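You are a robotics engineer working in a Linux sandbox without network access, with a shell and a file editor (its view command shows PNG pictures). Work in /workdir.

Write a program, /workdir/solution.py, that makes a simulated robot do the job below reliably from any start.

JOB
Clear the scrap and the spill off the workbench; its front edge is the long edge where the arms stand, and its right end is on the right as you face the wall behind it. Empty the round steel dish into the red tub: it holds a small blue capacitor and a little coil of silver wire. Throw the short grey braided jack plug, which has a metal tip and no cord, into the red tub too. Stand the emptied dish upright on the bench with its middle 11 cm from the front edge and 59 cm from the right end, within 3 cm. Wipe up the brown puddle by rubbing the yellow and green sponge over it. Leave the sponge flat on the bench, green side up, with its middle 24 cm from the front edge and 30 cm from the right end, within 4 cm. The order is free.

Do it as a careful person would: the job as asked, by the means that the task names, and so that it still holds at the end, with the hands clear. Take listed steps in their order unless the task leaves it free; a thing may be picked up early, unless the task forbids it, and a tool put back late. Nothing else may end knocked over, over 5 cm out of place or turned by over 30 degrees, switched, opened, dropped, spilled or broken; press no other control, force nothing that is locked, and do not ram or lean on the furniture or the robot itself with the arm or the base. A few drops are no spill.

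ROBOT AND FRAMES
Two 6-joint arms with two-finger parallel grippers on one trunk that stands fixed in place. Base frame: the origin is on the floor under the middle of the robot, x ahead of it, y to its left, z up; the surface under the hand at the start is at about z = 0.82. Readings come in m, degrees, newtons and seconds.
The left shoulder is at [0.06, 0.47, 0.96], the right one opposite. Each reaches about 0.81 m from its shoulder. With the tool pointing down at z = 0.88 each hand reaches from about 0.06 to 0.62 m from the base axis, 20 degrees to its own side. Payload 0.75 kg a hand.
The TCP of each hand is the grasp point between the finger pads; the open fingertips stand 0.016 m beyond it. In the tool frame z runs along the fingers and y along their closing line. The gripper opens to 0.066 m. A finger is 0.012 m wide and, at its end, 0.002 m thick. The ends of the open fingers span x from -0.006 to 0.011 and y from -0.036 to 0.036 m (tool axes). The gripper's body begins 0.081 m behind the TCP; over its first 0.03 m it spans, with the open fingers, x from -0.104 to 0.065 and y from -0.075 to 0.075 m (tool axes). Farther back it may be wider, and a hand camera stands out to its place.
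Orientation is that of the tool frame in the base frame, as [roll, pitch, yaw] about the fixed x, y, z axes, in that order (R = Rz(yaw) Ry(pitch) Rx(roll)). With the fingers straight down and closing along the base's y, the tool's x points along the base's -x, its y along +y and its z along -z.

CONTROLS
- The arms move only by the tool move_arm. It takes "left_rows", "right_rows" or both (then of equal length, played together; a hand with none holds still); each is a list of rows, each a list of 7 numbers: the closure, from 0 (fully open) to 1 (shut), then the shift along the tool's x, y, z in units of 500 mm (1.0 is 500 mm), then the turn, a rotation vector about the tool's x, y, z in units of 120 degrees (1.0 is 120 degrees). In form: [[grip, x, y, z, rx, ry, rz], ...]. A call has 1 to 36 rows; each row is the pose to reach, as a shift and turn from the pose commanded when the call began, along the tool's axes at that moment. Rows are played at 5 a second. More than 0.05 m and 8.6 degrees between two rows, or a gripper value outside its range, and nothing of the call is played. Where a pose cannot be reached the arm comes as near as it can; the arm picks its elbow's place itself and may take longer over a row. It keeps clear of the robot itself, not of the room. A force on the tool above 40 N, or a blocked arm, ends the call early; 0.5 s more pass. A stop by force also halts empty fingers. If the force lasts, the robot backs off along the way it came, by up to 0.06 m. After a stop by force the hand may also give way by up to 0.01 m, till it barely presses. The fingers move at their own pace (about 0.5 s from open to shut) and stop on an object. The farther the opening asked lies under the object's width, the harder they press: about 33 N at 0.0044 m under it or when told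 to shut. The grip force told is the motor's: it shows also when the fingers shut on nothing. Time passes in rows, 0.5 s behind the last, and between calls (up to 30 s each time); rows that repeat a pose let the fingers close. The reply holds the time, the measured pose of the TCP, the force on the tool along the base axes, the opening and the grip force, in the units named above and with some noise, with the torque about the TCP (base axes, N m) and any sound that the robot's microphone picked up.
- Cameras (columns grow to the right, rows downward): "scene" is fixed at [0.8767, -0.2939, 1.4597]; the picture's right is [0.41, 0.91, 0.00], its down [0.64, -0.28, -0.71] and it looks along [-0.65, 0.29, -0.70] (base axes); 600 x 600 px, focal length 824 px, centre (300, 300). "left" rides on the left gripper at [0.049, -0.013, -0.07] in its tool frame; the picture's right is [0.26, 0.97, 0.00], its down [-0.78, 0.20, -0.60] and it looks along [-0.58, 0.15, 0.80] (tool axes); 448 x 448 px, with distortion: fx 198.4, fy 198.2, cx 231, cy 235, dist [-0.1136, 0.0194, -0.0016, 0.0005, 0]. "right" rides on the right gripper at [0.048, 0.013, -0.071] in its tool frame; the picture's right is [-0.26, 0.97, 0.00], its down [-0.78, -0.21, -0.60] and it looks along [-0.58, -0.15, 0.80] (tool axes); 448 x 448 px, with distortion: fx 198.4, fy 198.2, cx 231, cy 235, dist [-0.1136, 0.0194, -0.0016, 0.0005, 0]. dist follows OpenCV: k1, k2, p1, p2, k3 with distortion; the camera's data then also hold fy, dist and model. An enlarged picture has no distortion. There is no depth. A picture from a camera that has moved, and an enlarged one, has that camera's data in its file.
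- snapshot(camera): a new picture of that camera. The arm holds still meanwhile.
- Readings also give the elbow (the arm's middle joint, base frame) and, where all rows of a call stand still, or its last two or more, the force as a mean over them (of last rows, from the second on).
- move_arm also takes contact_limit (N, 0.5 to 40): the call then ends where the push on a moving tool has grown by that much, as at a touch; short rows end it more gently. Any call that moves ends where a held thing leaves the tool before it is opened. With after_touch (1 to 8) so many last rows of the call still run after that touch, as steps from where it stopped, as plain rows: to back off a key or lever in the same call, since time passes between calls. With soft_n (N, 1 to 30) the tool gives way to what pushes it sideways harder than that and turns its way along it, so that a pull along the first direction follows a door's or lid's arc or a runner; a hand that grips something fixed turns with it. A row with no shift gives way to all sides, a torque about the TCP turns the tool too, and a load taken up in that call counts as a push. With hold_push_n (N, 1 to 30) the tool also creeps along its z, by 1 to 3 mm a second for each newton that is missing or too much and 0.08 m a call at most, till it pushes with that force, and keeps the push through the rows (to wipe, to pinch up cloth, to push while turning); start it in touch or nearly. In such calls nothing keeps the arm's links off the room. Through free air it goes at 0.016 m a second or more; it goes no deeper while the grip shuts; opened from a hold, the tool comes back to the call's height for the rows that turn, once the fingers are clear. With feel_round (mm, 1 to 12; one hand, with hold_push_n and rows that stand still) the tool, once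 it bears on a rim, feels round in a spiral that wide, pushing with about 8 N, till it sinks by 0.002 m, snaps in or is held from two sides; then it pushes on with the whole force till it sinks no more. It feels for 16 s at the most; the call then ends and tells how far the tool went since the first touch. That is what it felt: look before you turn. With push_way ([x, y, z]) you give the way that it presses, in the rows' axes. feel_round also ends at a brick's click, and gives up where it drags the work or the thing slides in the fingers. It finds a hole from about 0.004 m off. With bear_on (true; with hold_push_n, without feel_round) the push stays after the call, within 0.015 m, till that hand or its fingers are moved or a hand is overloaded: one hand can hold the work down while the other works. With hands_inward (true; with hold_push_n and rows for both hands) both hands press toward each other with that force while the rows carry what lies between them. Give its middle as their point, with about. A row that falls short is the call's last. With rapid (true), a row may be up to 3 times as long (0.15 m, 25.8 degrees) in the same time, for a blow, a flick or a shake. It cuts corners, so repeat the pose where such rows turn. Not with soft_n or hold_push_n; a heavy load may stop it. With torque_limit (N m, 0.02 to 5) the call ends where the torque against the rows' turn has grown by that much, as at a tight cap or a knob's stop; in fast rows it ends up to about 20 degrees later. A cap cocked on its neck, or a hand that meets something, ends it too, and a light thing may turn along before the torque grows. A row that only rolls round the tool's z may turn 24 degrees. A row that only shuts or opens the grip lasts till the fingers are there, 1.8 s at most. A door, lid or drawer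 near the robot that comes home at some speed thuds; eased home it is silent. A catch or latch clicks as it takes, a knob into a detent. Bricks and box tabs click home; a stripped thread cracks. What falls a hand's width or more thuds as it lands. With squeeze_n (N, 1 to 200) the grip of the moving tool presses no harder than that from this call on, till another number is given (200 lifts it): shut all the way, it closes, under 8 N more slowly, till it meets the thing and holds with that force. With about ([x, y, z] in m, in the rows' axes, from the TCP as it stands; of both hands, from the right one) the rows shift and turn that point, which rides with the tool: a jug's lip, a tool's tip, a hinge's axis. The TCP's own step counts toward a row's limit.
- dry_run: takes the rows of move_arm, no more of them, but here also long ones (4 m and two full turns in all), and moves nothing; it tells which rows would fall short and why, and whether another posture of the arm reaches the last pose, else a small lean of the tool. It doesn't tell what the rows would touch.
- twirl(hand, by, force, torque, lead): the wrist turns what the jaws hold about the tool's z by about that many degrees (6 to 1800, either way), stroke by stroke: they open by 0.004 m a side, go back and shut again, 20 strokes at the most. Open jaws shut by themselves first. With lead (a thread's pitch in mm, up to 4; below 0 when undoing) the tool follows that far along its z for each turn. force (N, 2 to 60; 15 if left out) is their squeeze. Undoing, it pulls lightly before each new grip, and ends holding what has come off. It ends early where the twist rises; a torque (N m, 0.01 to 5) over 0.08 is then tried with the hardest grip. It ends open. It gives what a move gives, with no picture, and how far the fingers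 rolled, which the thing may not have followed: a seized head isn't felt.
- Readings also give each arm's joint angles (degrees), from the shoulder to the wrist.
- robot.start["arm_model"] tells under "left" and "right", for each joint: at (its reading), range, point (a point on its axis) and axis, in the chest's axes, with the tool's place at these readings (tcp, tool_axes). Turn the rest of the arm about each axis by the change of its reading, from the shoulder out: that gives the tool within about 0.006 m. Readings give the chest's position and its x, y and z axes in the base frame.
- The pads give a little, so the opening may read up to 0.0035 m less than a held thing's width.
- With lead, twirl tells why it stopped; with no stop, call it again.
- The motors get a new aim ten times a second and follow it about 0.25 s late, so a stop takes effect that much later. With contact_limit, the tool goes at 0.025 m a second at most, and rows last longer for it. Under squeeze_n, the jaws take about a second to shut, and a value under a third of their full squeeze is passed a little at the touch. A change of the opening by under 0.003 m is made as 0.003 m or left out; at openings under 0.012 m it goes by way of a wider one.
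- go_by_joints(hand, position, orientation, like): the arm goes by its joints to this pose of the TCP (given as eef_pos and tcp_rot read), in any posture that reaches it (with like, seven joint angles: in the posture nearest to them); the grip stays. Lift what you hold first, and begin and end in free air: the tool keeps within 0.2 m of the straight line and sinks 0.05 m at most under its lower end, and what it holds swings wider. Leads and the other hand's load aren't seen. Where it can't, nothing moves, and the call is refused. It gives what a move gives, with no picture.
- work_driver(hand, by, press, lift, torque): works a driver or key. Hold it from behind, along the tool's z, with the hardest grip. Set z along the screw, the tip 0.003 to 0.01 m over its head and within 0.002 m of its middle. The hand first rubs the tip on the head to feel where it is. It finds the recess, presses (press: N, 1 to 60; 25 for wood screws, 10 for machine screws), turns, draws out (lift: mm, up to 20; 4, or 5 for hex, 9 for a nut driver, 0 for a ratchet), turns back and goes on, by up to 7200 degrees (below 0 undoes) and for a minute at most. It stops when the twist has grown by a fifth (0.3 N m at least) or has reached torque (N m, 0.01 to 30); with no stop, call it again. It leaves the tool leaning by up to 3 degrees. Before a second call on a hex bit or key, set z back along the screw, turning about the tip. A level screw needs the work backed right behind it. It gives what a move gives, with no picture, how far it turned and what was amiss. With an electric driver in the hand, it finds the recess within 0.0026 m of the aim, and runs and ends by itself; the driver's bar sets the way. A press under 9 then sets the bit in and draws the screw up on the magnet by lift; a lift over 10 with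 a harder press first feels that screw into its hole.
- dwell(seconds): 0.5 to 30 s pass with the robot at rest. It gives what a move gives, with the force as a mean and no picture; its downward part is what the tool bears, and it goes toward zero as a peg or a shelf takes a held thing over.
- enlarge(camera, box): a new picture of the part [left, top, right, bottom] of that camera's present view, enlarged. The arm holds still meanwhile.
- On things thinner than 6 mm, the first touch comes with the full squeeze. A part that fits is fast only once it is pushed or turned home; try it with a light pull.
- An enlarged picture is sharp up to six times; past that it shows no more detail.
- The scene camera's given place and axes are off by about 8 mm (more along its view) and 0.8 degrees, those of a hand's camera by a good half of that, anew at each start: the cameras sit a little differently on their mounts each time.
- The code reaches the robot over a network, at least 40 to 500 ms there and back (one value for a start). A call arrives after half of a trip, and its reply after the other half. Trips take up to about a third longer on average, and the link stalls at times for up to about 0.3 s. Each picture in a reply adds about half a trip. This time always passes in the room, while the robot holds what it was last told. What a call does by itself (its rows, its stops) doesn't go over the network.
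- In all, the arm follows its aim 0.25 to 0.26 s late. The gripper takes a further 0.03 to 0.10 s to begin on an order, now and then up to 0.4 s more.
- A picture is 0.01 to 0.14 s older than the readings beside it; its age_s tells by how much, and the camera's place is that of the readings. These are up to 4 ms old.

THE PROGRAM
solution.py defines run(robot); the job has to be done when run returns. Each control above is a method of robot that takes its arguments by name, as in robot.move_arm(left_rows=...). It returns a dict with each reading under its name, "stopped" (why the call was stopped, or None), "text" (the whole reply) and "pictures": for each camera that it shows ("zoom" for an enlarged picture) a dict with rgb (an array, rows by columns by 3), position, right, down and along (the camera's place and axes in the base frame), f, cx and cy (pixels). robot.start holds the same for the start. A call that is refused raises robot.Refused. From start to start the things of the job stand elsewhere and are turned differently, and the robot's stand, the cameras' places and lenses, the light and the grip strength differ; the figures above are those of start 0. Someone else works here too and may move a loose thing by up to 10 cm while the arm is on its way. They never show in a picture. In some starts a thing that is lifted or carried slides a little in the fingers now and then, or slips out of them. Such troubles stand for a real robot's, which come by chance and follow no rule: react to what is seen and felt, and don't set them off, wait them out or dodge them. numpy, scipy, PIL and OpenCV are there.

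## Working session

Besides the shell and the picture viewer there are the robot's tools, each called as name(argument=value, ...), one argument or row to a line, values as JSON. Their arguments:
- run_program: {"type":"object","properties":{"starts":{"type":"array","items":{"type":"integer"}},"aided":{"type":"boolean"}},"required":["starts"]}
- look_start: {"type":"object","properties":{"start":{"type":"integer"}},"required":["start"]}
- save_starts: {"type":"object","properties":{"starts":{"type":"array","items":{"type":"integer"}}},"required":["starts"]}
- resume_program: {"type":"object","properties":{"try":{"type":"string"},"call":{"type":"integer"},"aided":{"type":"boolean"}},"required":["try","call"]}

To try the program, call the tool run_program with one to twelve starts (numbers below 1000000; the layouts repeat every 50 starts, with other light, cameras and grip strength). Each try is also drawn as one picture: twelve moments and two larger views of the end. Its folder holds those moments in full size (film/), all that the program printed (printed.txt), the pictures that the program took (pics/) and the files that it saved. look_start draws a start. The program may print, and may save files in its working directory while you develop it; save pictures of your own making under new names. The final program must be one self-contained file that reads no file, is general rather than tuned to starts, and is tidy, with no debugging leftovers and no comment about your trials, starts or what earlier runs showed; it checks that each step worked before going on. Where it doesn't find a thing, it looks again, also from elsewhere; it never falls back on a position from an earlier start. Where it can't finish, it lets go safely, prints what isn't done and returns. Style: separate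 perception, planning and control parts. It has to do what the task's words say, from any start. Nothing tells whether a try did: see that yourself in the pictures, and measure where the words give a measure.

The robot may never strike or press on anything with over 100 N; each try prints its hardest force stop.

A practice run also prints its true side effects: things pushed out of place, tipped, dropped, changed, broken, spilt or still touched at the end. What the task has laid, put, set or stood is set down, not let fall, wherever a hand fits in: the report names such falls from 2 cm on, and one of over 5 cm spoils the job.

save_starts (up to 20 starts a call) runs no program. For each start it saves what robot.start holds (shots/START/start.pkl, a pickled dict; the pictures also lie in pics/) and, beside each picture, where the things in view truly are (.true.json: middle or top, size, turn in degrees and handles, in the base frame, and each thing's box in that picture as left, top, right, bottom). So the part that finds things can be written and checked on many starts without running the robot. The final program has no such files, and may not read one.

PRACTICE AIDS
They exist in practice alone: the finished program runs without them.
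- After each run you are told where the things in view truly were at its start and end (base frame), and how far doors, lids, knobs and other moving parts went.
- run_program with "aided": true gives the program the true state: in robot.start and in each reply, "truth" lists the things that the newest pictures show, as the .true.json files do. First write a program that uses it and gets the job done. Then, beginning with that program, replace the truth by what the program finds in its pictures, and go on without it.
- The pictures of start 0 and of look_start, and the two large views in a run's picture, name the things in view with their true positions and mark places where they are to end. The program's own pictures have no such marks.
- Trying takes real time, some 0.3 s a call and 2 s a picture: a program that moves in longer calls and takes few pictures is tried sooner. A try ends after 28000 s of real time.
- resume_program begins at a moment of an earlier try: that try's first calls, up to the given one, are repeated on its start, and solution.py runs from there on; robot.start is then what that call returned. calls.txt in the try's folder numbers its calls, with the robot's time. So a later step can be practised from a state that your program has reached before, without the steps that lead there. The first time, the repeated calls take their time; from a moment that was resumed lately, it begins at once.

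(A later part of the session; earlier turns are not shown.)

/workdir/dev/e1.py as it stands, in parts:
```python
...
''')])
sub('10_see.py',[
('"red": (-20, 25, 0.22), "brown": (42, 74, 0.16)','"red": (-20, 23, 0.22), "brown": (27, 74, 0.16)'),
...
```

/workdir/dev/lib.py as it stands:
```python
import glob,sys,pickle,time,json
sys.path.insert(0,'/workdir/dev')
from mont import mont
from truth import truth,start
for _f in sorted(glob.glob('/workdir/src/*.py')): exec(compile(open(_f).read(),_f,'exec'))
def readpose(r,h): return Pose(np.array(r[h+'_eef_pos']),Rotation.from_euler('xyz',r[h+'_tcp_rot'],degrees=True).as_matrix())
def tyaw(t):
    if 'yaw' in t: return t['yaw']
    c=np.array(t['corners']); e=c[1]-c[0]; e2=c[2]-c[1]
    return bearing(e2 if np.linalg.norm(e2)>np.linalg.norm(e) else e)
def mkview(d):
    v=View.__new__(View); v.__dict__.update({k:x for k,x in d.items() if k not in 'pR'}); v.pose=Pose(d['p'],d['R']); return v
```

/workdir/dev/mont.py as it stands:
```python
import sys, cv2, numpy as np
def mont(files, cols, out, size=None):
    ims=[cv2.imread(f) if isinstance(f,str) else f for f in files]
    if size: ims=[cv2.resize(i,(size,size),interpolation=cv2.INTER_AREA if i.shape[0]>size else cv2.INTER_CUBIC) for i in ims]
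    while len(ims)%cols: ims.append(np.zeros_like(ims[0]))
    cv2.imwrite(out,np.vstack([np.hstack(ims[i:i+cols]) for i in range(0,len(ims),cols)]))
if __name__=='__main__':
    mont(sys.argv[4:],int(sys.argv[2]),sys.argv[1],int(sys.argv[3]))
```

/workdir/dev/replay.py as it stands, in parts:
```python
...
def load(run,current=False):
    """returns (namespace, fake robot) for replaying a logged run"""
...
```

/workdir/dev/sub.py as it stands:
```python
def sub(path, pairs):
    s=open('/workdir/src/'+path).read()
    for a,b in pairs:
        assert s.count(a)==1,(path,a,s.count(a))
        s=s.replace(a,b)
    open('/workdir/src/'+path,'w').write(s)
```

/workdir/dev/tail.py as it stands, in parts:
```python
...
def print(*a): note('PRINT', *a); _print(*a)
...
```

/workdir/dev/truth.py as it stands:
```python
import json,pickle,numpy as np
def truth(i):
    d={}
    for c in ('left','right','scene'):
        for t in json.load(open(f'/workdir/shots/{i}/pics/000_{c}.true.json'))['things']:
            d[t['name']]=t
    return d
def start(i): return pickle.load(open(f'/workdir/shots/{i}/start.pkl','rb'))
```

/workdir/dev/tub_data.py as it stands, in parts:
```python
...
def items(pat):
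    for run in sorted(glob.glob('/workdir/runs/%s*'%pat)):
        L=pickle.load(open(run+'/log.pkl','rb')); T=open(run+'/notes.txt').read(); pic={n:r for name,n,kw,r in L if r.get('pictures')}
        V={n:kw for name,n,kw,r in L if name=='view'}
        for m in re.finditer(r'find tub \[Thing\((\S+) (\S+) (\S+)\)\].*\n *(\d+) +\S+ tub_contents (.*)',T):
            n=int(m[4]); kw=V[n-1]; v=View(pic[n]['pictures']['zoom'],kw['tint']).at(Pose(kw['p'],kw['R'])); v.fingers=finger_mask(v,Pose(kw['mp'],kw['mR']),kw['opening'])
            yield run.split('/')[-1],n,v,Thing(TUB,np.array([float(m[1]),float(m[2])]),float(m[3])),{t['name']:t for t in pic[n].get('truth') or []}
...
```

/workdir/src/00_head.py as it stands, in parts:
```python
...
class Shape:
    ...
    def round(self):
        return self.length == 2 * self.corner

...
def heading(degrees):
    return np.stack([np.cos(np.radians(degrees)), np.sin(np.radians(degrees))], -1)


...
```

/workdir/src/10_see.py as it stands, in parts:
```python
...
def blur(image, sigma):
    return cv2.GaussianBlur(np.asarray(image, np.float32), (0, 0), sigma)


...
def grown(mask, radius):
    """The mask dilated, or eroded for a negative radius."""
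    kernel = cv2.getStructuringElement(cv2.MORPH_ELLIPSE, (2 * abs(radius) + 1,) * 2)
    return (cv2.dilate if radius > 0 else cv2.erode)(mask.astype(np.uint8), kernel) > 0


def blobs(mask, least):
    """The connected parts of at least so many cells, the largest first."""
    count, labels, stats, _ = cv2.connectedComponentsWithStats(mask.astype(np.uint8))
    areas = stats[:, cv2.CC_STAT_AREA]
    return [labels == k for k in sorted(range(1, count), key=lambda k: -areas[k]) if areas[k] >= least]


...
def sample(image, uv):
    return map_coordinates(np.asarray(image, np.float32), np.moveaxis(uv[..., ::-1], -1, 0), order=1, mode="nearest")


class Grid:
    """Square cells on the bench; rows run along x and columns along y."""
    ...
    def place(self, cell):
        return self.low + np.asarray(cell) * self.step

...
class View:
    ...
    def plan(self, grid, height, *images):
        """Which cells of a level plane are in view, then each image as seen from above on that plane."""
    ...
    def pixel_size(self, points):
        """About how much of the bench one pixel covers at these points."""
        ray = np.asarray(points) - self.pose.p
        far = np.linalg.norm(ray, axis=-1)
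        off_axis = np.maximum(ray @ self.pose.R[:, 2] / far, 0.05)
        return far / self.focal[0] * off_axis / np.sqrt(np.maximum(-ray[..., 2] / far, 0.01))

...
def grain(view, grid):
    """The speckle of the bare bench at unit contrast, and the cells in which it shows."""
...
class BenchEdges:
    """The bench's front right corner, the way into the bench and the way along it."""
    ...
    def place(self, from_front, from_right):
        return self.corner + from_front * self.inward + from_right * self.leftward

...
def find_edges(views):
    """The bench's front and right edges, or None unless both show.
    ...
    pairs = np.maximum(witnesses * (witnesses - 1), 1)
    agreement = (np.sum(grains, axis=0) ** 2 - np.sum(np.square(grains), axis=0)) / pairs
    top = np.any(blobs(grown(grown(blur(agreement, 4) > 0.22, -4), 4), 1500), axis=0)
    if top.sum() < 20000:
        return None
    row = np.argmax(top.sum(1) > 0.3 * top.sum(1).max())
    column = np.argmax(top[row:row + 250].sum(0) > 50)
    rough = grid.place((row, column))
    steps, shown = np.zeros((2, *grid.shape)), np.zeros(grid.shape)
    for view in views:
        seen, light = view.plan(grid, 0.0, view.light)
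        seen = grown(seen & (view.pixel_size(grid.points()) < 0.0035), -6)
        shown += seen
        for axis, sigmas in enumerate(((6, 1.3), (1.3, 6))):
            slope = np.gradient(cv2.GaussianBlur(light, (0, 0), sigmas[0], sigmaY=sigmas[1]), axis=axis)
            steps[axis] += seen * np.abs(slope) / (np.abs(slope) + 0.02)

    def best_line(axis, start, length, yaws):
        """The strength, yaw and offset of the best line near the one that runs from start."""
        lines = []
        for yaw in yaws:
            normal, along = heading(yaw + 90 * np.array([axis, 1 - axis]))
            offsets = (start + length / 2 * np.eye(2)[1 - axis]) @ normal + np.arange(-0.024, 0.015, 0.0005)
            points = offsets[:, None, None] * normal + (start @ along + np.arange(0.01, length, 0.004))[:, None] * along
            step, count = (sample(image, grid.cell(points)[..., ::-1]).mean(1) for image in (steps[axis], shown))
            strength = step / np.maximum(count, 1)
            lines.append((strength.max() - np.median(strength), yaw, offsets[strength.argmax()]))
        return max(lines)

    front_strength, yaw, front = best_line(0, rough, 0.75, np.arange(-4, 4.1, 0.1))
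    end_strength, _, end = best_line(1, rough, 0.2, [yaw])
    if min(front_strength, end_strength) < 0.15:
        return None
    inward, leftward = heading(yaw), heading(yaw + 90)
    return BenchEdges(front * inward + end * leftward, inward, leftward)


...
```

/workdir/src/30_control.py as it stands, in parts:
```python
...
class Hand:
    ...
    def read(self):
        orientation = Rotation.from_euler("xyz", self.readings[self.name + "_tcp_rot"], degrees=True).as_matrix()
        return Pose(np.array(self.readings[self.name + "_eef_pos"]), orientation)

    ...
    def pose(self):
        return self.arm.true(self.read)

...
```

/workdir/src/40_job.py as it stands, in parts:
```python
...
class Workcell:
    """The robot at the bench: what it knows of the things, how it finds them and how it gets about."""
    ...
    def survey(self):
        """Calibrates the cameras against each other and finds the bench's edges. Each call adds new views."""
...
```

```bash
cd /workdir; grep -n -B12 -A14 "STOP" runs/031_start270/notes.txt | cut -c1-240 | head -80
```

```text
23- 22  59.9     moved left Pose([0.4837 0.2592 0.9   ] yaw -110.5 tilt 0.0) err [ 1.4  0.6 -0.1] [-0.  -0.2  0.3] F [3, -1.1, 5.6] w 0.026
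24- 23  59.9   look left 67 Pose([0.4878 0.2654 0.8999] yaw -110.0 tilt 0.9) [1.6 6.  0.6] [1.2 3.1 1.7]
25- 23  59.9 find plug [Thing(0.4817 0.2616 67.1)] true [[0.48, 0.263, 0.824], -113, 0]
26- 24  63.7     moved left Pose([0.4817 0.2616 0.87  ] yaw -112.9 tilt 0.0) err [-1.3 -0.3  0.6] [ 0.2  0.1 -0.2] F [3.6, -1.3, 6.3] w 0.026
27- 25  63.7   look left 73 Pose([0.4809 0.2615 0.8707] yaw -113.2 tilt 0.3) [2.1 6.2 0.7] [1.2 3.  1.8]
28- 25  63.7 find plug [Thing(0.4817 0.2617 65.9)] true [[0.48, 0.263, 0.824], -113, 0]
29- 26  67.1     moved left Pose([0.4817 0.2617 0.847 ] yaw -114.1 tilt 0.0) err [1.1 1.5 0.9] [-0.1  0.   0.1] F [3.7, -2.5, 5] w 0.026
30- 27  68.0     moved left Pose([0.4817 0.2617 0.847 ] yaw -114.1 tilt 0.0) err [-0.8  0.  -1.5] [ 0.3 -0.1  0.1] F [4.5, -2, 5] w 0.026
31- 28  70.0     moved left Pose([0.4817 0.2617 0.835 ] yaw -114.1 tilt 0.0) err [0.3 0.  2.1] [-0.  -0.1 -0. ] F [3.8, -2.2, 9.5] w 0.0262
32- 29  70.8     moved left Pose([0.4817 0.2617 0.835 ] yaw -114.1 tilt 0.0) err [0.5 0.1 2. ] [-0.3  0.  -0. ] F [-6, 2.4, 10.5] w 0.0265
33- 30  71.8     moved left Pose([0.4817 0.2617 0.835 ] yaw -114.1 tilt 0.0) err [ 0.4 -0.2  2. ] [ 0.1 -0.2 -0.3] F [-0.9, 0.5, 12.4] w 0.0265
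34- 31  71.8   look left 77 Pose([0.4818 0.2615 0.8372] yaw -114.4 tilt 0.2) [1.8 6.2 0.9] [1.3 3.1 1.8]
35: 32  73.8 STOP stopped in row 1 (left hand): the force on the tool passed its limit at 40 N (the readings are from after the stop); the commanded pose is now the measured one
36- 33  75.7 grip left [0] 0.0063 30.1
37- 34  77.8     moved left Pose([0.4799 0.2629 0.8614] yaw -114.2 tilt 0.4) err [ 0.3 -0.8  5.7] [-0.6 -0.8  0.1] F [-1.6, 0.1, -9.2] w 0.0063
38- 35  78.9     moved left Pose([0.4799 0.2629 0.8614] yaw -114.2 tilt 0.4) err [0.5 0.7 0.2] [ 0.3 -0.1 -0.2] F [-12.7, 7, 1.7] w 0.0063
39- 35  78.9 plan_drop 1.41 Pose([0.4594 0.0418 0.8721] yaw -47.0 tilt 20.0)
40- 35  78.9 route 0.3411 0.9166
41- 37  87.9     moved left Pose([0.4594 0.0418 0.9166] yaw -47.0 tilt 20.0) err [ 1.2 -0.2 -0.2] [-0.2  0.1  0.5] F [-12.6, 16.3, -1.4] w 0.0063
42- 38  87.9   look left 71 Pose([0.4598 0.0434 0.9113] yaw -46.9 tilt 20.0) [ 1.1  7.9 -4.2] [1.3 3.2 1.3]
43- 38  87.9 find tub [Thing(0.4613 0.0396 89.1)] true [[0.46, 0.042, 0.847], -1, 0]
44- 39  87.9   look left 75 Pose([0.4597 0.0434 0.9112] yaw -46.9 tilt 20.0) [ 1.   7.9 -4.3] [1.3 3.2 1.3]
45- 39  87.9 plan_drop 1.414 Pose([0.4599 0.0411 0.8721] yaw -47.0 tilt 20.0)
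46- 39  87.9 route 0.3667 0.9166
47- 40  92.3     moved left Pose([0.4599 0.0411 0.9166] yaw -47.0 tilt 20.0) err [ 0.2 -1.7  1.6] [-0.1 -0.   0. ] F [-14.9, 17.1, -3.2] w 0.0063
48- 41  94.6     moved left Pose([0.4599 0.0411 0.8721] yaw -47.0 tilt 20.0) err [1.6 0.  0.7] [-0.2 -0.3  0.4] F [2.3, -4, 6.4] w 0.0063
49- 42  96.5 grip left [0.022] 0.0223 0.1
--
133-108 253.3 route 0.384 1.103
134-109 260.9     moved right Pose([ 0.3182 -0.2309  0.9105] yaw -6.3 tilt 18.0) err [ 0.3 -1.8  0.4] [-0.3  0.2  0.1] F [-3.4, -3, 4.5] w 0.0659
135-110 260.9   look right 61 Pose([ 0.3233 -0.2338  0.9171] yaw -6.4 tilt 19.3) [ 2.5 -3.7 -0.2] [-1.9  0.1  3.4]
136-110 260.9 find sponge [Thing(0.3162 -0.2407 173.9)] true [[0.315, -0.24, 0.836], None, None]
137-111 265.4     moved right Pose([ 0.3174 -0.2295  0.8835] yaw -6.1 tilt 18.0) err [2.  0.6 1. ] [-0.  -0.1  0.1] F [0.7, 0.5, 7] w 0.0659
138-112 266.3     moved right Pose([ 0.3174 -0.2295  0.8835] yaw -6.1 tilt 18.0) err [-0.8  0.1 -3.2] [-0.  -0.2 -0.3] F [8.6, 8.1, 0.8] w 0.0659
139-113 267.2     moved right Pose([ 0.3174 -0.2295  0.8835] yaw -6.1 tilt 18.0) err [1.3 0.1 3. ] [ 0.1  0.1 -0.2] F [0, 0.1, -9.4] w 0.0659
140-114 267.2   look right 57 Pose([ 0.319  -0.2293  0.8863] yaw -6.0 tilt 17.9) [ 2.8 -3.6 -0.3] [-1.9  0.1  3.6]
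141-114 267.2 find sponge [Thing(0.3160 -0.2407 173.6)] true [[0.315, -0.24, 0.836], None, None]
142-115 270.5     moved right Pose([ 0.3173 -0.2296  0.8665] yaw -6.4 tilt 18.0) err [-0.8  0.1 -1.2] [-0.1 -0.1  0.4] F [2, 0.5, 6] w 0.0659
143-116 275.0     moved right Pose([ 0.3151 -0.2487  0.846 ] yaw -6.4 tilt 0.0) err [ 0.3 -0.5 -1.5] [-0.2  0.1 -0.3] F [0.7, 2, 7.6] w 0.0659
144-117 275.0   look right 61 Pose([ 0.3131 -0.248   0.8429] yaw -6.1 tilt 0.2) [ 0.4 -2.5 -1.9] [-1.9 -0.2  4.3]
145:118 277.6 STOP stopped in row 2 (right hand): the held thing left the tool; the commanded pose is now the measured one
146-119 279.3 grip right [0.042] 0.0416 7
147-120 281.4     moved right Pose([ 0.3129 -0.2483  0.8661] yaw -6.1 tilt 0.2) err [0.8 0.9 5.4] [ 0.6 -0.6  0.1] F [0.3, -0.2, -10.6] w 0.0414
148-121 282.6     moved right Pose([ 0.3129 -0.2483  0.8661] yaw -6.1 tilt 0.2) err [ 1.  -0.3 -0.7] [-0.   0.   0.1] F [-7.2, -5.1, 3] w 0.0414
149-121 282.6 plan_wipe 0 Pose([ 0.344 -0.056  0.846] yaw 45.0 tilt 0.0) 48
150-121 282.6 route 0.2996 0.891
151-123 295.2     moved right Pose([ 0.344 -0.056  0.861] yaw 45.0 tilt 0.0) err [-1.4  0.9  3.2] [ 0.3 -0.2  0. ] F [2.1, 2.8, 6.5] w 0.0414
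152-124 295.2   look right 72 Pose([ 0.3435 -0.0581  0.864 ] yaw 44.4 tilt 0.9) [ 1.3 -5.5 -2.1] [-2.1 -0.9  3.6]
153-129 322.1     moved right Pose([ 0.344 -0.056  0.842] yaw 45.0 tilt 0.0) err [0.3 0.1 0.3] [ 0.1 -0.1  0. ] F [13.3, 17, -2] w 0.0416
154-130 323.6     moved right Pose([ 0.344 -0.056  0.864] yaw 45.0 tilt 0.0) err [-2.1  0.8 -2.7] [-0.3  0.2  0.1] F [0.7, 0, -9.6] w 0.0414
155-131 323.6   look right 68 Pose([ 0.3421 -0.0553  0.8614] yaw 45.1 tilt 0.3) [ 1.5 -5.6 -2. ] [-2.  -0.9  3.6]
156-131 323.6 plan_sponge_rest -0.592 Thing(0.4830 -0.2400 180.0) [-0.074  0.     0.   ]
157-131 323.6 route 0.1656 0.864
158-133 333.9     moved right Pose([ 0.483 -0.24   0.864] yaw -0.0 tilt 0.0) err [1.7 0.6 2.3] [-0.1 -0.6 -0.2] F [-16.6, -9.2, -0.8] w 0.0414
159-134 333.9   look right 76 Pose([ 0.4822 -0.2364  0.866 ] yaw -0.1 tilt 0.5) [-1.  -2.6 -2.3] [-2.2  0.   3.7]
```

```bash
cd /workdir/dev; cat replay.py; ls ../runs/031_start203/pics | head -20; python - <<'E'
import cv2,numpy as np,pickle
ims=[]
for r in ('031_start203','031_start313'):
    L=pickle.load(open('/workdir/runs/%s/log.pkl'%r,'rb'))
    for name,n,kw,res in L:
        if name=='snapshot' and n==15: ims.append(np.asarray(res['pictures']['scene']['rgb'])[...,::-1])
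    del L
cv2.imwrite('m1.png',np.hstack(ims))
E
```

```text
import pickle,sys,glob,os
def load(run,current=False):
    """returns (namespace, fake robot) for replaying a logged run"""
    d=sorted(glob.glob('/workdir/runs/%s*'%run))[0]; L=pickle.load(open(d+'/log.pkl','rb'))
    src=''.join(open(f).read() for f in sorted(glob.glob('/workdir/src/*.py'))) if current else open(d+'/solution.py').read().split('# ================================================================ dev recorder')[0]
    import types; m=types.ModuleType('sol'); sys.modules['sol']=m; exec(compile(src,'sol','exec'),m.__dict__)
    class End(BaseException): pass
    class Fake:
        class Refused(Exception): pass
        start=L[0][3]; n=0; calls=[e for e in L[1:] if e[0]!='view']
        def __getattr__(s,name):
            def call(**kw):
                if s.n>=len(s.calls) or s.calls[s.n][0]!=name: raise End(s.n)
                s.n+=1; return dict(s.calls[s.n-1][3],text='')
            return call
    Fake.End=End
    return m,Fake()
000_left.json
000_left.png
000_right.json
000_right.png
000_scene.json
000_scene.png
003_right.json
003_right.png
006_right.json
006_right.png
008_right.json
008_right.png
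012_left.json
012_left.png
014_left.json
014_left.png
017_scene.json
017_scene.png
018_scene.json
018_scene.png
```

View /workdir/dev/m1.png

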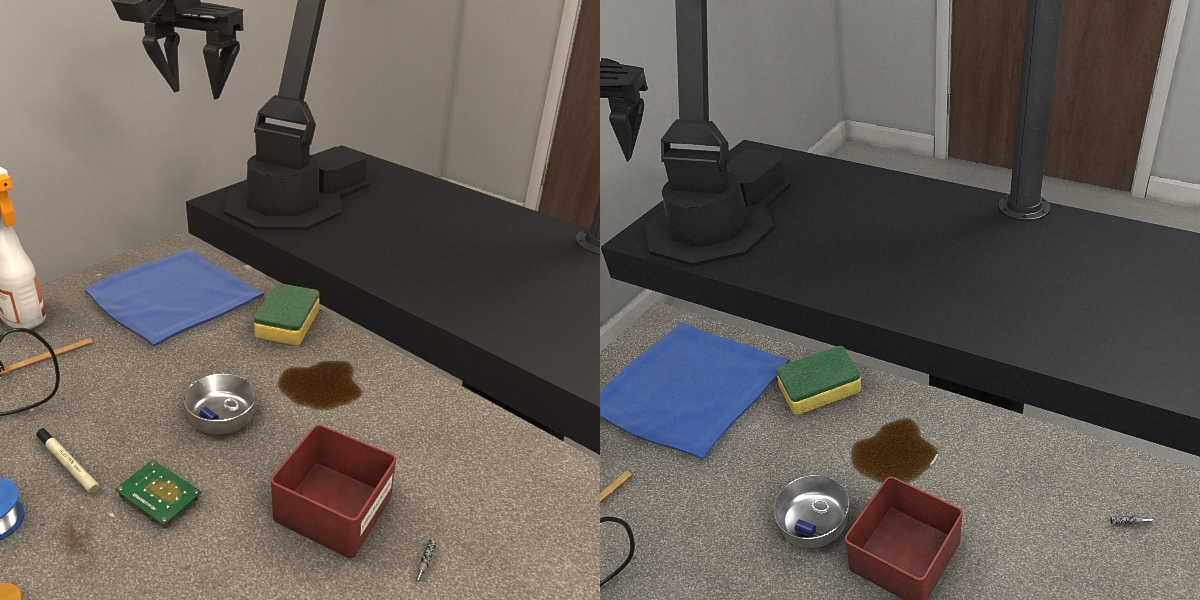

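```bash
cd /workdir/dev; ls ../runs | sed 's/_start.*//' | uniq -c | tr '\n' ' '; df -h /tmp /workdir | tail -2; cat > edgedata.py <<'E'
import sys,glob,pickle,os,numpy as np
from replay import load
os.makedirs('/tmp/edge',exist_ok=True)
runs=[os.path.basename(d) for d in sorted(glob.glob('/workdir/runs/*')) if os.path.basename(d)[:3] in sys.argv[2:] and os.path.exists(d+'/log.pkl')]
for r in runs[int(sys.argv[1])::2]:
    if os.path.exists('/tmp/edge/%s.pkl'%r): continue
    try:
        m,f=load(r,True)
        tr={t['name']:t for t in f.start.get('truth') or []}
        if 'steel dish' not in tr: print(r,'no truth'); continue
        keep={}
        fe=m.find_edges
        def spy(views): keep['v']=views; return fe(views)
        m.find_edges=spy
        cell=m.Workcell(f); cell.survey()
        V=[{**{k:x for k,x in v.__dict__.items() if k in('rgb','focal','centre','distortion','fingers','tint')},'p':v.pose.p,'R':v.pose.R} for v in keep['v']]
        pickle.dump(dict(views=V,truth=tr),open('/tmp/edge/%s.pkl'%r,'wb'))
        print(r,np.round(1000*(cell.edges.corner-np.array(tr['steel dish']['centre'][:2])+(0.24,0.41))),flush=True)
    except BaseException as e: print(r,'ERR',repr(e)[:80],flush=True)
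E
(OMP_NUM_THREADS=1 timeout 560 python edgedata.py 0 031 024 023 > /tmp/e0.txt & OMP_NUM_THREADS=1 timeout 560 python edgedata.py 1 031 024 023 > /tmp/e1.txt; wait); cat /tmp/e0.txt /tmp/e1.txt | sort | tr '\n' ';'
```

```text
      1 003       1 004       3 005       2 006       2 007       2 008       1 009       2 010       2 011       8 012       6 013       4 014      12 015      12 016      12 017       3 018       4 019      12 023      12 024      12 031 /dev/vda        252G   12G   70G  15% /
/dev/vda        252G   12G   70G  15% /
023_start103 [4. 2.];023_start105 [0. 0.];023_start107 [ 3. -1.];023_start110 [-0. -5.];023_start118 [1. 4.];023_start152 [ 1. -5.];023_start155 [1. 2.];023_start166 [0. 3.];023_start170 [1. 1.];023_start173 [ 5. -1.];023_start175 [-0. -0.];023_start70 [ 2. -1.];024_start100 [ 3. -1.];024_start106 [ 9. -3.];024_start112 [ 4. -4.];024_start115 [-1.  6.];024_start120 [2. 1.];024_start128 [ 3. -0.];024_start152 [ 1. -4.];024_start164 [3. 0.];024_start169 [ 7. -2.];024_start170 [1. 1.];024_start172 [-0. -2.];024_start173 [ 4. -1.];031_start203 [4. 3.];031_start205 [ 1. -2.];031_start215 [-2.  7.];031_start218 [6. 2.];031_start270 [ 3. -0.];031_start274 [ 3. -1.];031_start278 [2. 0.];031_start313 [-19.   4.];031_start319 [ 2. -1.];031_start326 [5. 0.];031_start351 [ 8. -2.];031_start377 [ 7. -0.];
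```

```bash
cd /workdir/dev; (OMP_NUM_THREADS=1 timeout 560 python edgedata.py 0 015 016 017 019 > /tmp/e0.txt & OMP_NUM_THREADS=1 timeout 560 python edgedata.py 1 015 016 017 019 > /tmp/e1.txt; wait); cat /tmp/e0.txt /tmp/e1.txt | sort | tr '\n' ';'
cat > t_edge_show.py <<'E'
from lib import *
D=pickle.load(open('/tmp/edge/%s.pkl'%sys.argv[1],'rb')); views=[mkview(v) for v in D['views']]
org=np.array(D['truth']['steel dish']['centre'][:2])-(0.24,0.41)
grid=Grid((org[0]-0.07,-0.62),(org[0]+0.07,0.45)); rows=[]
for v in views:
    seen,rgb=v.plan(grid,0.0,v.rgb); im=(rgb*seen[...,None]*1.4).clip(0,255).astype(np.uint8)[...,::-1].copy(); im[70,::12]=(0,0,255); rows.append(im)
grains,bares=zip(*(grain(view, grid) for view in views))
w=np.sum(bares,0); ag=(np.sum(grains,0)**2-np.sum(np.square(grains),0))/np.maximum(w*(w-1),1)
im=np.repeat((blur(ag,2)*200+60).clip(0,255).astype(np.uint8)[...,None],3,-1); im[70,::12]=(0,0,255); rows.append(im)
cv2.imwrite('m1.png',np.vstack(rows))
E
python t_edge_show.py 031_start313
```

```text
015_start0 [ 6. -1.];015_start10 [-1. -0.];015_start11 [ 5. -1.];015_start12 [ 7. -2.];015_start15 [-2.  9.];015_start16 [ 3. -0.];015_start17 [ 5. -2.];015_start18 [ 5. -0.];015_start19 [ 6. -1.];015_start20 [-1.  1.];015_start3 [3. 5.];015_start4 [ 1. -0.];016_start1 [ 8. -2.];016_start13 [-0.  2.];016_start21 [3. 1.];016_start22 [ 1. -3.];016_start23 [4. 0.];016_start24 [ 3. -0.];016_start25 [0. 2.];016_start26 [5. 1.];016_start27 [5. 2.];016_start28 [4. 1.];016_start29 [ 3. -1.];016_start7 [1. 1.];017_start52 [ 3. -3.];017_start55 [-0.  0.];017_start56 ERR Failed("the bench's edges don't show");017_start58 [ 6. -2.];017_start59 [8. 2.];017_start61 [ 3. -4.];017_start62 [ 8. -2.];017_start64 [4. 1.];017_start65 [-1.  6.];017_start66 [1. 2.];017_start74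 [ 3. -0.];017_start75 [1. 2.];019_start51 [ 6. -1.];019_start57 [4. 1.];019_start63 [2. 3.];019_start72 [ 9. -5.];
```

View /workdir/dev/m1.png

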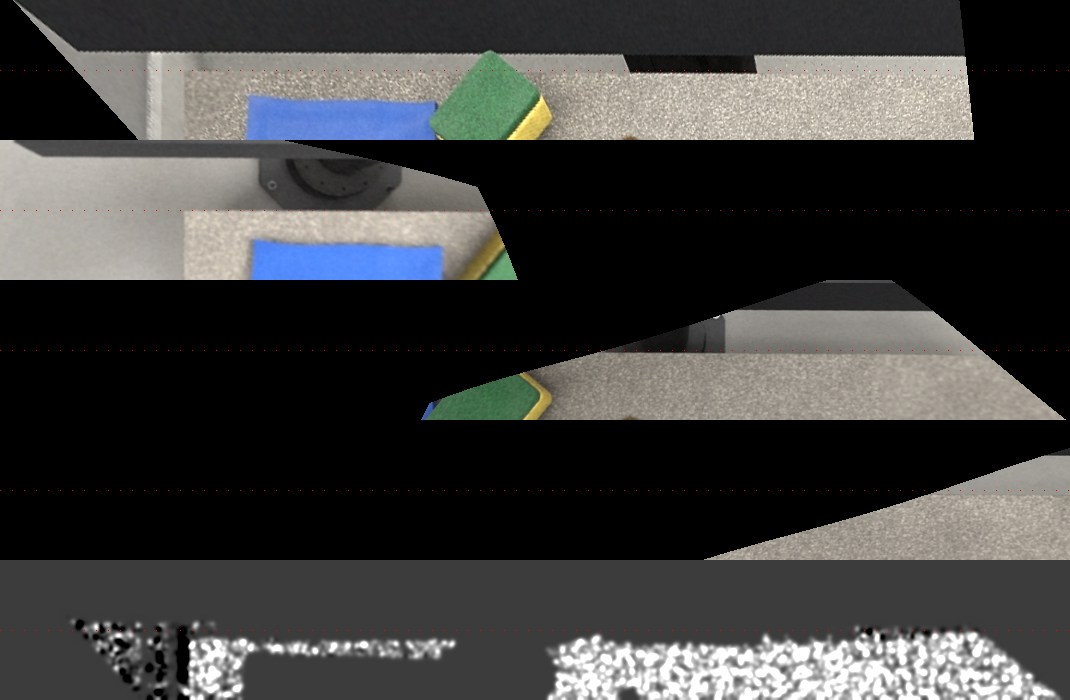

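```bash
cd /workdir/dev; cat > t_edge_prep.py <<'E'
from lib import *
import os
def prep(views):
    grid = Grid((0.08, -0.80), (0.70, 0.40))
    grains, bares = zip(*(grain(view, grid) for view in views))
    witnesses = np.sum(bares, axis=0)
    pairs = np.maximum(witnesses * (witnesses - 1), 1)
    agreement = (np.sum(grains, axis=0) ** 2 - np.sum(np.square(grains), axis=0)) / pairs
    top = np.any(blobs(grown(grown(blur(agreement, 4) > 0.22, -4), 4), 1500), axis=0)
    row = np.argmax(top.sum(1) > 0.3 * top.sum(1).max())
    column = np.argmax(top[row:row + 250].sum(0) > 50)
    return grid, grid.place((row, column)), top.sum()
out={}
for f in sorted(glob.glob('/tmp/edge/*.pkl'))[int(sys.argv[1])::2]:
    D=pickle.load(open(f,'rb')); views=[mkview(v) for v in D['views']]
    org=np.array(D['truth']['steel dish']['centre'][:2])-(0.24,0.41)
    grid,rough,n=prep(views)
    steps, shown = np.zeros((2, len(views), *grid.shape),np.float32), np.zeros((len(views),*grid.shape),np.float32)
    for k,view in enumerate(views):
        seen, light = view.plan(grid, 0.0, view.light)
        seen = grown(seen & (view.pixel_size(grid.points()) < 0.0035), -6)
        shown[k] = seen
        for axis, sigmas in enumerate(((6, 1.3), (1.3, 6))):
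            slope = np.gradient(cv2.GaussianBlur(light, (0, 0), sigmas[0], sigmaY=sigmas[1]), axis=axis)
            steps[axis,k] = seen * np.abs(slope) / (np.abs(slope) + 0.02)
    R={}
    for axis,length in ((0,0.75),(1,0.2)):
        A=[]
        for yaw in np.arange(-4,4.1,0.1):
            normal, along = heading(yaw + 90 * np.array([axis, 1 - axis]))
            offsets = (rough + length / 2 * np.eye(2)[1 - axis]) @ normal + np.arange(-0.034, 0.025, 0.0005)
            points = offsets[:, None, None] * normal + (rough @ along + np.arange(0.01, length, 0.004))[:, None] * along
            uv=grid.cell(points)[..., ::-1]
            A.append((offsets,np.array([sample(i,uv).sum(1) for i in steps[axis]]),np.array([sample(i,uv).sum(1) for i in shown])))
        R[axis]=A
    out[os.path.basename(f)[:-4]]=dict(R=R,org=org,rough=rough,n=n,nv=len(views))
pickle.dump(out,open('/tmp/edgeprof%s.pkl'%sys.argv[1],'wb'))
E
(OMP_NUM_THREADS=1 python t_edge_prep.py 0 & OMP_NUM_THREADS=1 python t_edge_prep.py 1; wait)
cat > t_edge.py <<'E'
from lib import *
np.set_printoptions(suppress=True,linewidth=170,precision=2)
D={**pickle.load(open('/tmp/edgeprof0.pkl','rb')),**pickle.load(open('/tmp/edgeprof1.pkl','rb'))}
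print('rough-org',np.percentile([1000*(d['rough']-d['org']) for d in D.values()],[0,5,50,95,100],axis=0).T, 'views',Counter(d['nv'] for d in D.values()),'top',np.percentile([d['n'] for d in D.values()],[0,5,50]))
def old(s,c): return s.sum(0)/np.maximum(c.sum(0),1)
def equal(s,c):
    w=np.minimum(c/25,1); return (w*s/np.maximum(c,1)).sum(0)/np.maximum(w.sum(0),1e-3)
def drop(s,c):
    w=np.minimum(c/25,1); m=w*s/np.maximum(c,1); base=np.median(s/np.maximum(c,1),axis=1,keepdims=True)
    e=m-w*base
    return (e.sum(0)-e.max(0))/np.maximum(w.sum(0)-1,1)
def dropsum(s,c):
    e=s-c*np.median(s/np.maximum(c,1),axis=1,keepdims=True); k=e.argmax(0); i=np.arange(len(k))
    return (e.sum(0)-e[k,i])/np.maximum(c.sum(0)-c[k,i],20)
for fn in (old,equal,drop,dropsum):
    T=[]
    for r,d in sorted(D.items()):
        res=[]; yaws=range(len(d['R'][0]))
        for axis in (0,1):
            S=[]
            for k in yaws:
                o,s,c=d['R'][axis][k]; st=fn(s,c)[20:98]; S.append(st-np.median(st))
            S=np.array(S); a,b=np.unravel_index(S.argmax(),S.shape); k=yaws[a]; yaws=[k]
            o=d['R'][axis][k][0][20:98]; other=S[a][np.abs(o-o[b])>0.006].max()
            res+=[o[b],S.max(),other/S.max()]
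        yaw=-4+0.1*k; corner=res[0]*heading(yaw)+res[3]*heading(yaw+90)
        e=BenchEdges(corner,heading(yaw),heading(yaw+90)).place(0.11,0.59)-d['org']-(0.11,0.59)
        T.append((*(1000*e),yaw,res[1],res[2],res[4],res[5]))
        if np.abs(e).max()>0.009 or max(res[2],res[5])>0.7 or min(res[1],res[4])<0.12: print('  ',r,np.array(T[-1]))
    print(fn.__name__); print(np.percentile(T,[0,5,50,95,100],axis=0))
E
python t_edge.py
```

```text
rough-org [[ -4.   -1.3   5.   13.   15. ]
 [-14.  -10.3  -5.    1.    9. ]] views Counter({6: 66, 5: 8, 4: 1}) top [113624.  168321.2 207324. ]
   023_start166 [ 3.15  1.98 -0.3   0.43  0.74  0.41  0.54]
   031_start313 [-14.53   3.59  -0.4    0.46   0.87   0.48   0.07]
old
[[-14.53  -5.    -0.6    0.36   0.02   0.19   0.01]
 [ -0.12  -3.99  -0.5    0.41   0.03   0.23   0.06]
 [  3.     0.     0.     0.5    0.24   0.34   0.15]
 [  5.58   5.     0.33   0.67   0.63   0.48   0.47]
 [  7.27   7.51   0.8    0.69   0.87   0.5    0.6 ]]
   019_start72 [ 1.31 -3.99  0.7   0.59  0.71  0.29  0.07]
equal
[[-2.28 -5.   -0.5   0.37  0.01  0.19  0.02]
 [-0.23 -3.99 -0.43  0.42  0.02  0.22  0.06]
 [ 3.    0.    0.    0.52  0.15  0.34  0.16]
 [ 5.58  4.98  0.4   0.65  0.64  0.48  0.47]
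 [ 7.27  7.51  0.8   0.67  0.71  0.5   0.59]]
drop
[[-1.39 -4.49 -0.5   0.37  0.02  0.17  0.05]
 [-0.19 -3.64 -0.43  0.41  0.03  0.19  0.06]
 [ 2.88  0.    0.    0.52  0.08  0.28  0.16]
 [ 5.58  5.16  0.43  0.65  0.63  0.45  0.37]
 [ 6.23  7.51  0.8   0.67  0.68  0.48  0.54]]
   016_start22 [ 3.65 -3.   -0.3   0.62  0.76  0.19  0.06]
   016_start28 [4.   0.   0.   0.66 0.73 0.19 0.24]
   017_start65 [ 1.66  4.99 -0.3   0.56  0.75  0.37  0.09]
   024_start128 [ 3.   -0.5   0.    0.64  0.74  0.32  0.17]
   024_start172 [ 5.81 -2.5  -0.6   0.64  0.79  0.27  0.19]
   031_start278 [ 3.26 -1.   -0.2   0.66  0.72  0.26  0.24]
dropsum
[[-1.39 -5.   -0.7   0.37  0.03  0.16  0.04]
 [-0.12 -3.65 -0.53  0.42  0.03  0.19  0.06]
 [ 3.   -0.01  0.    0.53  0.08  0.29  0.15]
 [ 5.97  5.15  0.4   0.65  0.73  0.45  0.33]
 [ 7.27  7.51  0.7   0.67  0.79  0.48  0.57]]
```

```bash
cd /workdir/dev; python - <<'E'
from sub import sub
sub('10_see.py',[('''    steps, shown = np.zeros((2, *grid.shape)), np.zeros(grid.shape)
    for view in views:
        seen, light = view.plan(grid, 0.0, view.light)
        seen = grown(seen & (view.pixel_size(grid.points()) < 0.0035), -6)
        shown += seen
        for axis, sigmas in enumerate(((6, 1.3), (1.3, 6))):
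            slope = np.gradient(cv2.GaussianBlur(light, (0, 0), sigmas[0], sigmaY=sigmas[1]), axis=axis)
            steps[axis] += seen * np.abs(slope) / (np.abs(slope) + 0.02)
''','''    steps, shown = ([], []), []
    for view in views:
        seen, light = view.plan(grid, 0.0, view.light)
        shown.append(np.float32(grown(seen & (view.pixel_size(grid.points()) < 0.0035), -6)))
        for axis, sigmas in enumerate(((6, 1.3), (1.3, 6))):
            slope = np.gradient(cv2.GaussianBlur(light, (0, 0), sigmas[0], sigmaY=sigmas[1]), axis=axis)
            steps[axis].append(shown[-1] * np.abs(slope) / (np.abs(slope) + 0.02))
'''),
('''        """The strength, yaw and offset of the best line near the one that runs from start."""''',
 '''        """The strength, yaw and offset of the best line near the one that runs from start.

        What lies off the bench's plane makes a line in one view only, so a line's best view doesn't count.
        """'''),
('''            step, count = (sample(image, grid.cell(points)[..., ::-1]).mean(1) for image in (steps[axis], shown))
            strength = step / np.maximum(count, 1)
            lines.append((strength.max() - np.median(strength), yaw, offsets[strength.argmax()]))
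''','''            uv = grid.cell(points)[..., ::-1]
            step, count = (np.array([sample(image, uv).sum(1) for image in images]) for images in (steps[axis], shown))
            step, weight = step / np.maximum(count, 1), np.minimum(count / 25, 1)
            votes = weight * (step - np.median(step, axis=1, keepdims=True))
            strength = (votes.sum(0) - votes.max(0)) / np.maximum(weight.sum(0) - 1, 1)
            lines.append((strength.max(), yaw, offsets[strength.argmax()]))
'''),
('''if min(front_strength, end_strength) < 0.15:''','''if min(front_strength, end_strength) < 0.1:''')])
E
cat > t_edge2.py <<'E'
from lib import *
np.set_printoptions(suppress=True,linewidth=170,precision=1)
for f in sorted(glob.glob('/tmp/edge/*.pkl'))[int(sys.argv[1])::2]:
    D=pickle.load(open(f,'rb')); views=[mkview(v) for v in D['views']]
    org=np.array(D['truth']['steel dish']['centre'][:2])-(0.24,0.41)
    t=time.time(); e=find_edges(views)
    print(f[10:-4], None if e is None else 1000*(e.place(0.11,0.59)-org-(0.11,0.59)),end='; ')
print(time.time()-t)
E
(OMP_NUM_THREADS=1 python t_edge2.py 0 >/tmp/e0.txt & OMP_NUM_THREADS=1 python t_edge2.py 1 > /tmp/e1.txt; wait); cat /tmp/e0.txt /tmp/e1.txt; grep -n "STEP survey\|find_edges\|PRINT" ../runs/017_start56/notes.txt; python edgedata.py 0 017;  python edgedata.py 1 017
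```

```text
015_start0 [ 5.1 -1. ]; 015_start11 [ 4.1 -1. ]; 015_start15 [3.4 7.5]; 015_start17 [ 5. -2.]; 015_start19 [ 4.2 -0.5]; 015_start3 [3. 5.]; 016_start1 [ 3.5 -0.9]; 016_start21 [4.8 0.9]; 016_start23 [2.1 0.5]; 016_start25 [5.  1.9]; 016_start27 [4.1 2. ]; 016_start29 [ 3. -1.]; 017_start52 [ 2.7 -3. ]; 017_start58 [ 2.6 -1.9]; 017_start61 [ 3.9 -3. ]; 017_start64 [4. 1.]; 017_start66 [2. 2.]; 017_start75 [2.8 1.9]; 019_start57 [1.4 1.1]; 019_start72 [ 1.9 -4. ]; 023_start105 [-2.3  0.5]; 023_start110 [-0. -5.]; 023_start152 [ 0.6 -4.5]; 023_start166 [3.2 2.5]; 023_start173 [ 1.8 -0.5]; 023_start70 [-0.2 -0.4]; 024_start106 [ 1.  -1.9]; 024_start115 [5.3 5.5]; 024_start128 [ 3.  -0.5]; 024_start164 [ 6.2 -0.5]; 024_start170 [0.2 1. ]; 024_start173 [ 1.3 -1. ]; 031_start205 [ 0. -2.]; 031_start218 [3.4 6.1]; 031_start274 [ 3.9 -1. ]; 031_start313 [3.6 3. ]; 031_start326 [ 6.9 -0. ]; 031_start377 [4.7 0.5]; 4.908029794692993
015_start10 [-1. -0.]; 015_start12 [ 4.3 -2. ]; 015_start16 [1.2 0. ]; 015_start18 [ 3.2 -0.5]; 015_start20 [0.8 0.5]; 015_start4 [ 2.2 -0.5]; 016_start13 [1.8 2. ]; 016_start22 [ 2.8 -3. ]; 016_start24 [2.1 0. ]; 016_start26 [3.2 1. ]; 016_start28 [ 4. -0.]; 016_start7 [2.8 1.4]; 017_start55 [1.3 0. ]; 017_start59 [6.2 2. ]; 017_start62 [ 0.8 -0.9]; 017_start65 [1.7 5. ]; 017_start74 [2.1 0. ]; 019_start51 [3.7 0. ]; 019_start63 [1.1 3. ]; 023_start103 [4. 2.]; 023_start107 [ 1.2 -1. ]; 023_start118 [5.9 3.5]; 023_start155 [0. 2.]; 023_start170 [0.2 1. ]; 023_start175 [ 4. -1.]; 024_start100 [ 3. -1.]; 024_start112 [ 4. -4.]; 024_start120 [2. 1.]; 024_start152 [ 0.6 -4. ]; 024_start169 [ 2.9 -0.4]; 024_start172 [ 4.  -2.5]; 031_start203 [3.2 3. ]; 031_start215 [0.7 6.5]; 031_start270 [3. 0.]; 031_start278 [ 2.9 -1. ]; 031_start319 [ 4.7 -2.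 ]; 031_start351 [ 4.  -0.9]; 5.558908462524414
1:  0   0.0 #### STEP survey
10: 14  16.8 find_edges None
11: 14  16.8 PRINT survey: the bench's edges don't show
12: 14  16.8 #### STEP survey
21: 28  69.0 find_edges [ 0.2969 -0.4435] 0.3
178:152 396.6 PRINT Done.
017_start56 ERR Failed("the bench's edges don't show")
```

```bash
cd /workdir/dev; cat > /tmp/x.py <<'E'
import sys; sys.path.insert(0,'/workdir/dev')
import pickle,numpy as np
from replay import load
m,f=load('017_start56',True)
tr={t['name']:t for t in f.start.get('truth') or []}; keep={}
fe=m.find_edges
def spy(views): keep['v']=views; return fe(views)
m.find_edges=spy
cell=m.Workcell(f)
try: cell.survey(); print(cell.edges)
except Exception as e: print(e)
V=[{**{k:x for k,x in v.__dict__.items() if k in('rgb','focal','centre','distortion','fingers','tint')},'p':v.pose.p,'R':v.pose.R} for v in keep['v']]
pickle.dump(dict(views=V,truth=tr),open('/tmp/edge/017_start56.pkl','wb')); print(len(V),[v['p'] for v in V])
E
python /tmp/x.py; python t_edge_show.py 017_start56
```

```text
the bench's edges don't show
5 [array([0.7138383 , 0.26233373, 1.57048267]), array([ 0.2799179 , -0.148203  ,  1.13843368]), array([ 0.30819182, -0.31777614,  1.17618707]), array([0.30231355, 0.05017919, 1.10498881]), array([0.33225184, 0.28090228, 1.11020465])]
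```

View /workdir/dev/m1.png

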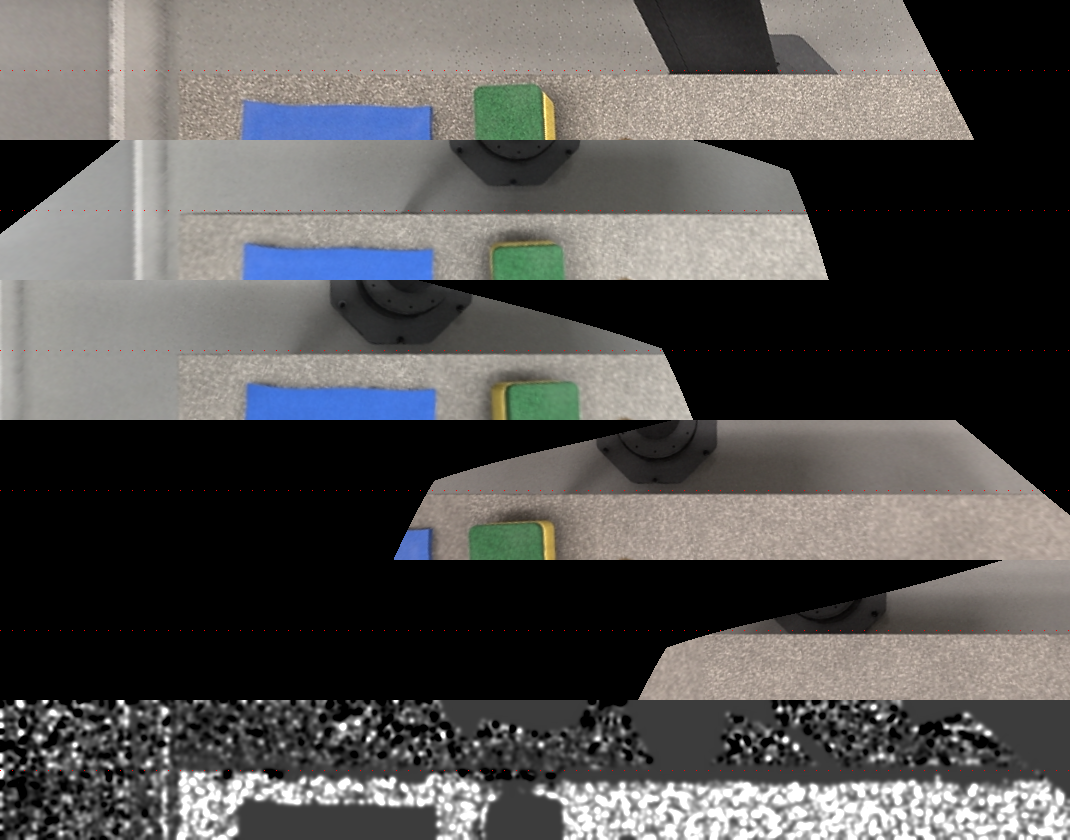

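```bash
cd /workdir/dev; python - <<'E'
s=open('t_edge_prep.py').read()
s=s.replace("np.zeros((2, len(views), *grid.shape),np.float32)","np.zeros((4, len(views), *grid.shape),np.float32)")
s=s.replace("""            steps[axis,k] = seen * np.abs(slope) / (np.abs(slope) + 0.02)
""","""            steps[axis,k] = seen * np.abs(slope) / (np.abs(slope) + 0.02)
            detail=np.abs(blur(light,0.7)-blur(light,1.6))
            sl=np.gradient(np.log(cv2.GaussianBlur(detail,(0,0),*(sigmas[0]*1.5,),sigmaY=sigmas[1]*1.5)+0.001),axis=axis)
            steps[axis+2,k]=seen*np.tanh(sl/0.2)
""")
s=s.replace("np.array([sample(i,uv).sum(1) for i in shown])))","np.array([sample(i,uv).sum(1) for i in shown]),np.array([sample(i,uv).sum(1) for i in steps[axis+2]])))")
s=s.replace("for yaw in np.arange(-4,4.1,0.1)","for yaw in np.arange(-1,1.05,0.1)")
open('t_edge_prep.py','w').write(s)
s=open('t_edge.py').read()
s=s.replace("for fn in (old,equal,drop,dropsum):","for fn,W in ((drop,(1,0)),(drop,(0,1)),(drop,(1,0.5)),(drop,(1,1))):").replace("o,s,c=d['R'][axis][k]; st=fn(s,c)","o,s,c,t=d['R'][axis][k]; st=fn(W[0]*s+W[1]*t,c)").replace("yaw=-4+0.1*k","yaw=-1+0.1*k").replace("print(fn.__name__)","print(W)")
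open('t_edge.py','w').write(s)
E
(OMP_NUM_THREADS=1 python t_edge_prep.py 0 & OMP_NUM_THREADS=1 python t_edge_prep.py 1; wait); python t_edge.py
```

```text
rough-org [[ -4.    -1.25   5.5   13.    15.  ]
 [-19.   -11.25  -5.     1.     9.  ]] views Counter({6: 66, 5: 9, 4: 1}) top [113624. 168482. 206515.]
   017_start56 [  4.   -20.     0.     0.56   0.08   0.18   0.84]
(1, 0)
[[ -1.39 -20.    -0.5    0.37   0.02   0.17   0.05]
 [ -0.18  -3.99  -0.42   0.41   0.03   0.18   0.06]
 [  2.88   0.     0.     0.52   0.08   0.28   0.16]
 [  5.55   5.13   0.43   0.65   0.62   0.45   0.41]
 [  6.23   7.51   0.8    0.67   0.68   0.48   0.84]]
   015_start3 [-1.   -0.5   0.    0.75  0.03  0.17  0.76]
   017_start56 [ 0.   -5.5   0.    0.95  0.07  0.6   0.73]
   017_start64 [ 0.24 -8.01 -0.2   0.83  0.07  0.1   0.8 ]
   017_start75 [-1.62  2.48 -0.1   0.63  0.06  0.14  0.76]
   019_start72 [-3.88 -9.55  0.5   0.87  0.09  0.23  0.45]
   024_start112 [ -0.14 -10.    -0.1    0.83   0.07   0.48   0.24]
(0, 1)
[[ -6.   -10.    -0.7    0.47   0.01   0.1    0.02]
 [ -4.67  -8.49  -0.6    0.61   0.02   0.14   0.07]
 [ -1.04  -4.97   0.     0.84   0.06   0.46   0.19]
 [  1.62   1.56   0.43   0.97   0.11   0.64   0.63]
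 [  3.25   4.06   0.8    1.01   0.18   0.79   0.8 ]]
   016_start26 [2.   1.   0.   0.73 0.1  0.43 0.71]
   017_start56 [  2.   -19.     0.     0.79   0.09   0.34   0.86]
(1, 0.5)
[[ -5.76 -19.    -0.9    0.44   0.05   0.23   0.09]
 [ -3.02  -5.    -0.6    0.55   0.08   0.3    0.12]
 [  1.04  -0.97   0.     0.73   0.16   0.45   0.3 ]
 [  4.     4.28   0.3    0.93   0.42   0.56   0.61]
 [  5.66   6.57   0.7    0.99   0.55   0.67   0.86]]
   016_start29 [ 0.89 -0.01 -0.1   0.62  0.07  0.44  0.95]
   017_start56 [ 2.   -4.5   0.    1.15  0.13  0.6   0.87]
   019_start51 [2.12 0.01 0.1  0.78 0.21 0.48 0.93]
   019_start57 [ 0.   -4.    0.    0.93  0.14  0.58  0.76]
   024_start169 [ 1.23 -0.97  0.2   0.87  0.19  0.27  0.77]
   031_start351 [ 1.88 -5.95  0.3   1.06  0.12  0.49  0.72]
(1, 1)
[[-5.76 -6.52 -0.8   0.62  0.02  0.27  0.07]
 [-3.24 -5.61 -0.6   0.82  0.05  0.36  0.11]
 [ 0.04 -1.99  0.    1.08  0.14  0.64  0.32]
 [ 3.33  3.81  0.3   1.41  0.26  0.8   0.76]
 [ 5.16  6.07  0.8   1.44  0.44  0.93  0.95]]
```

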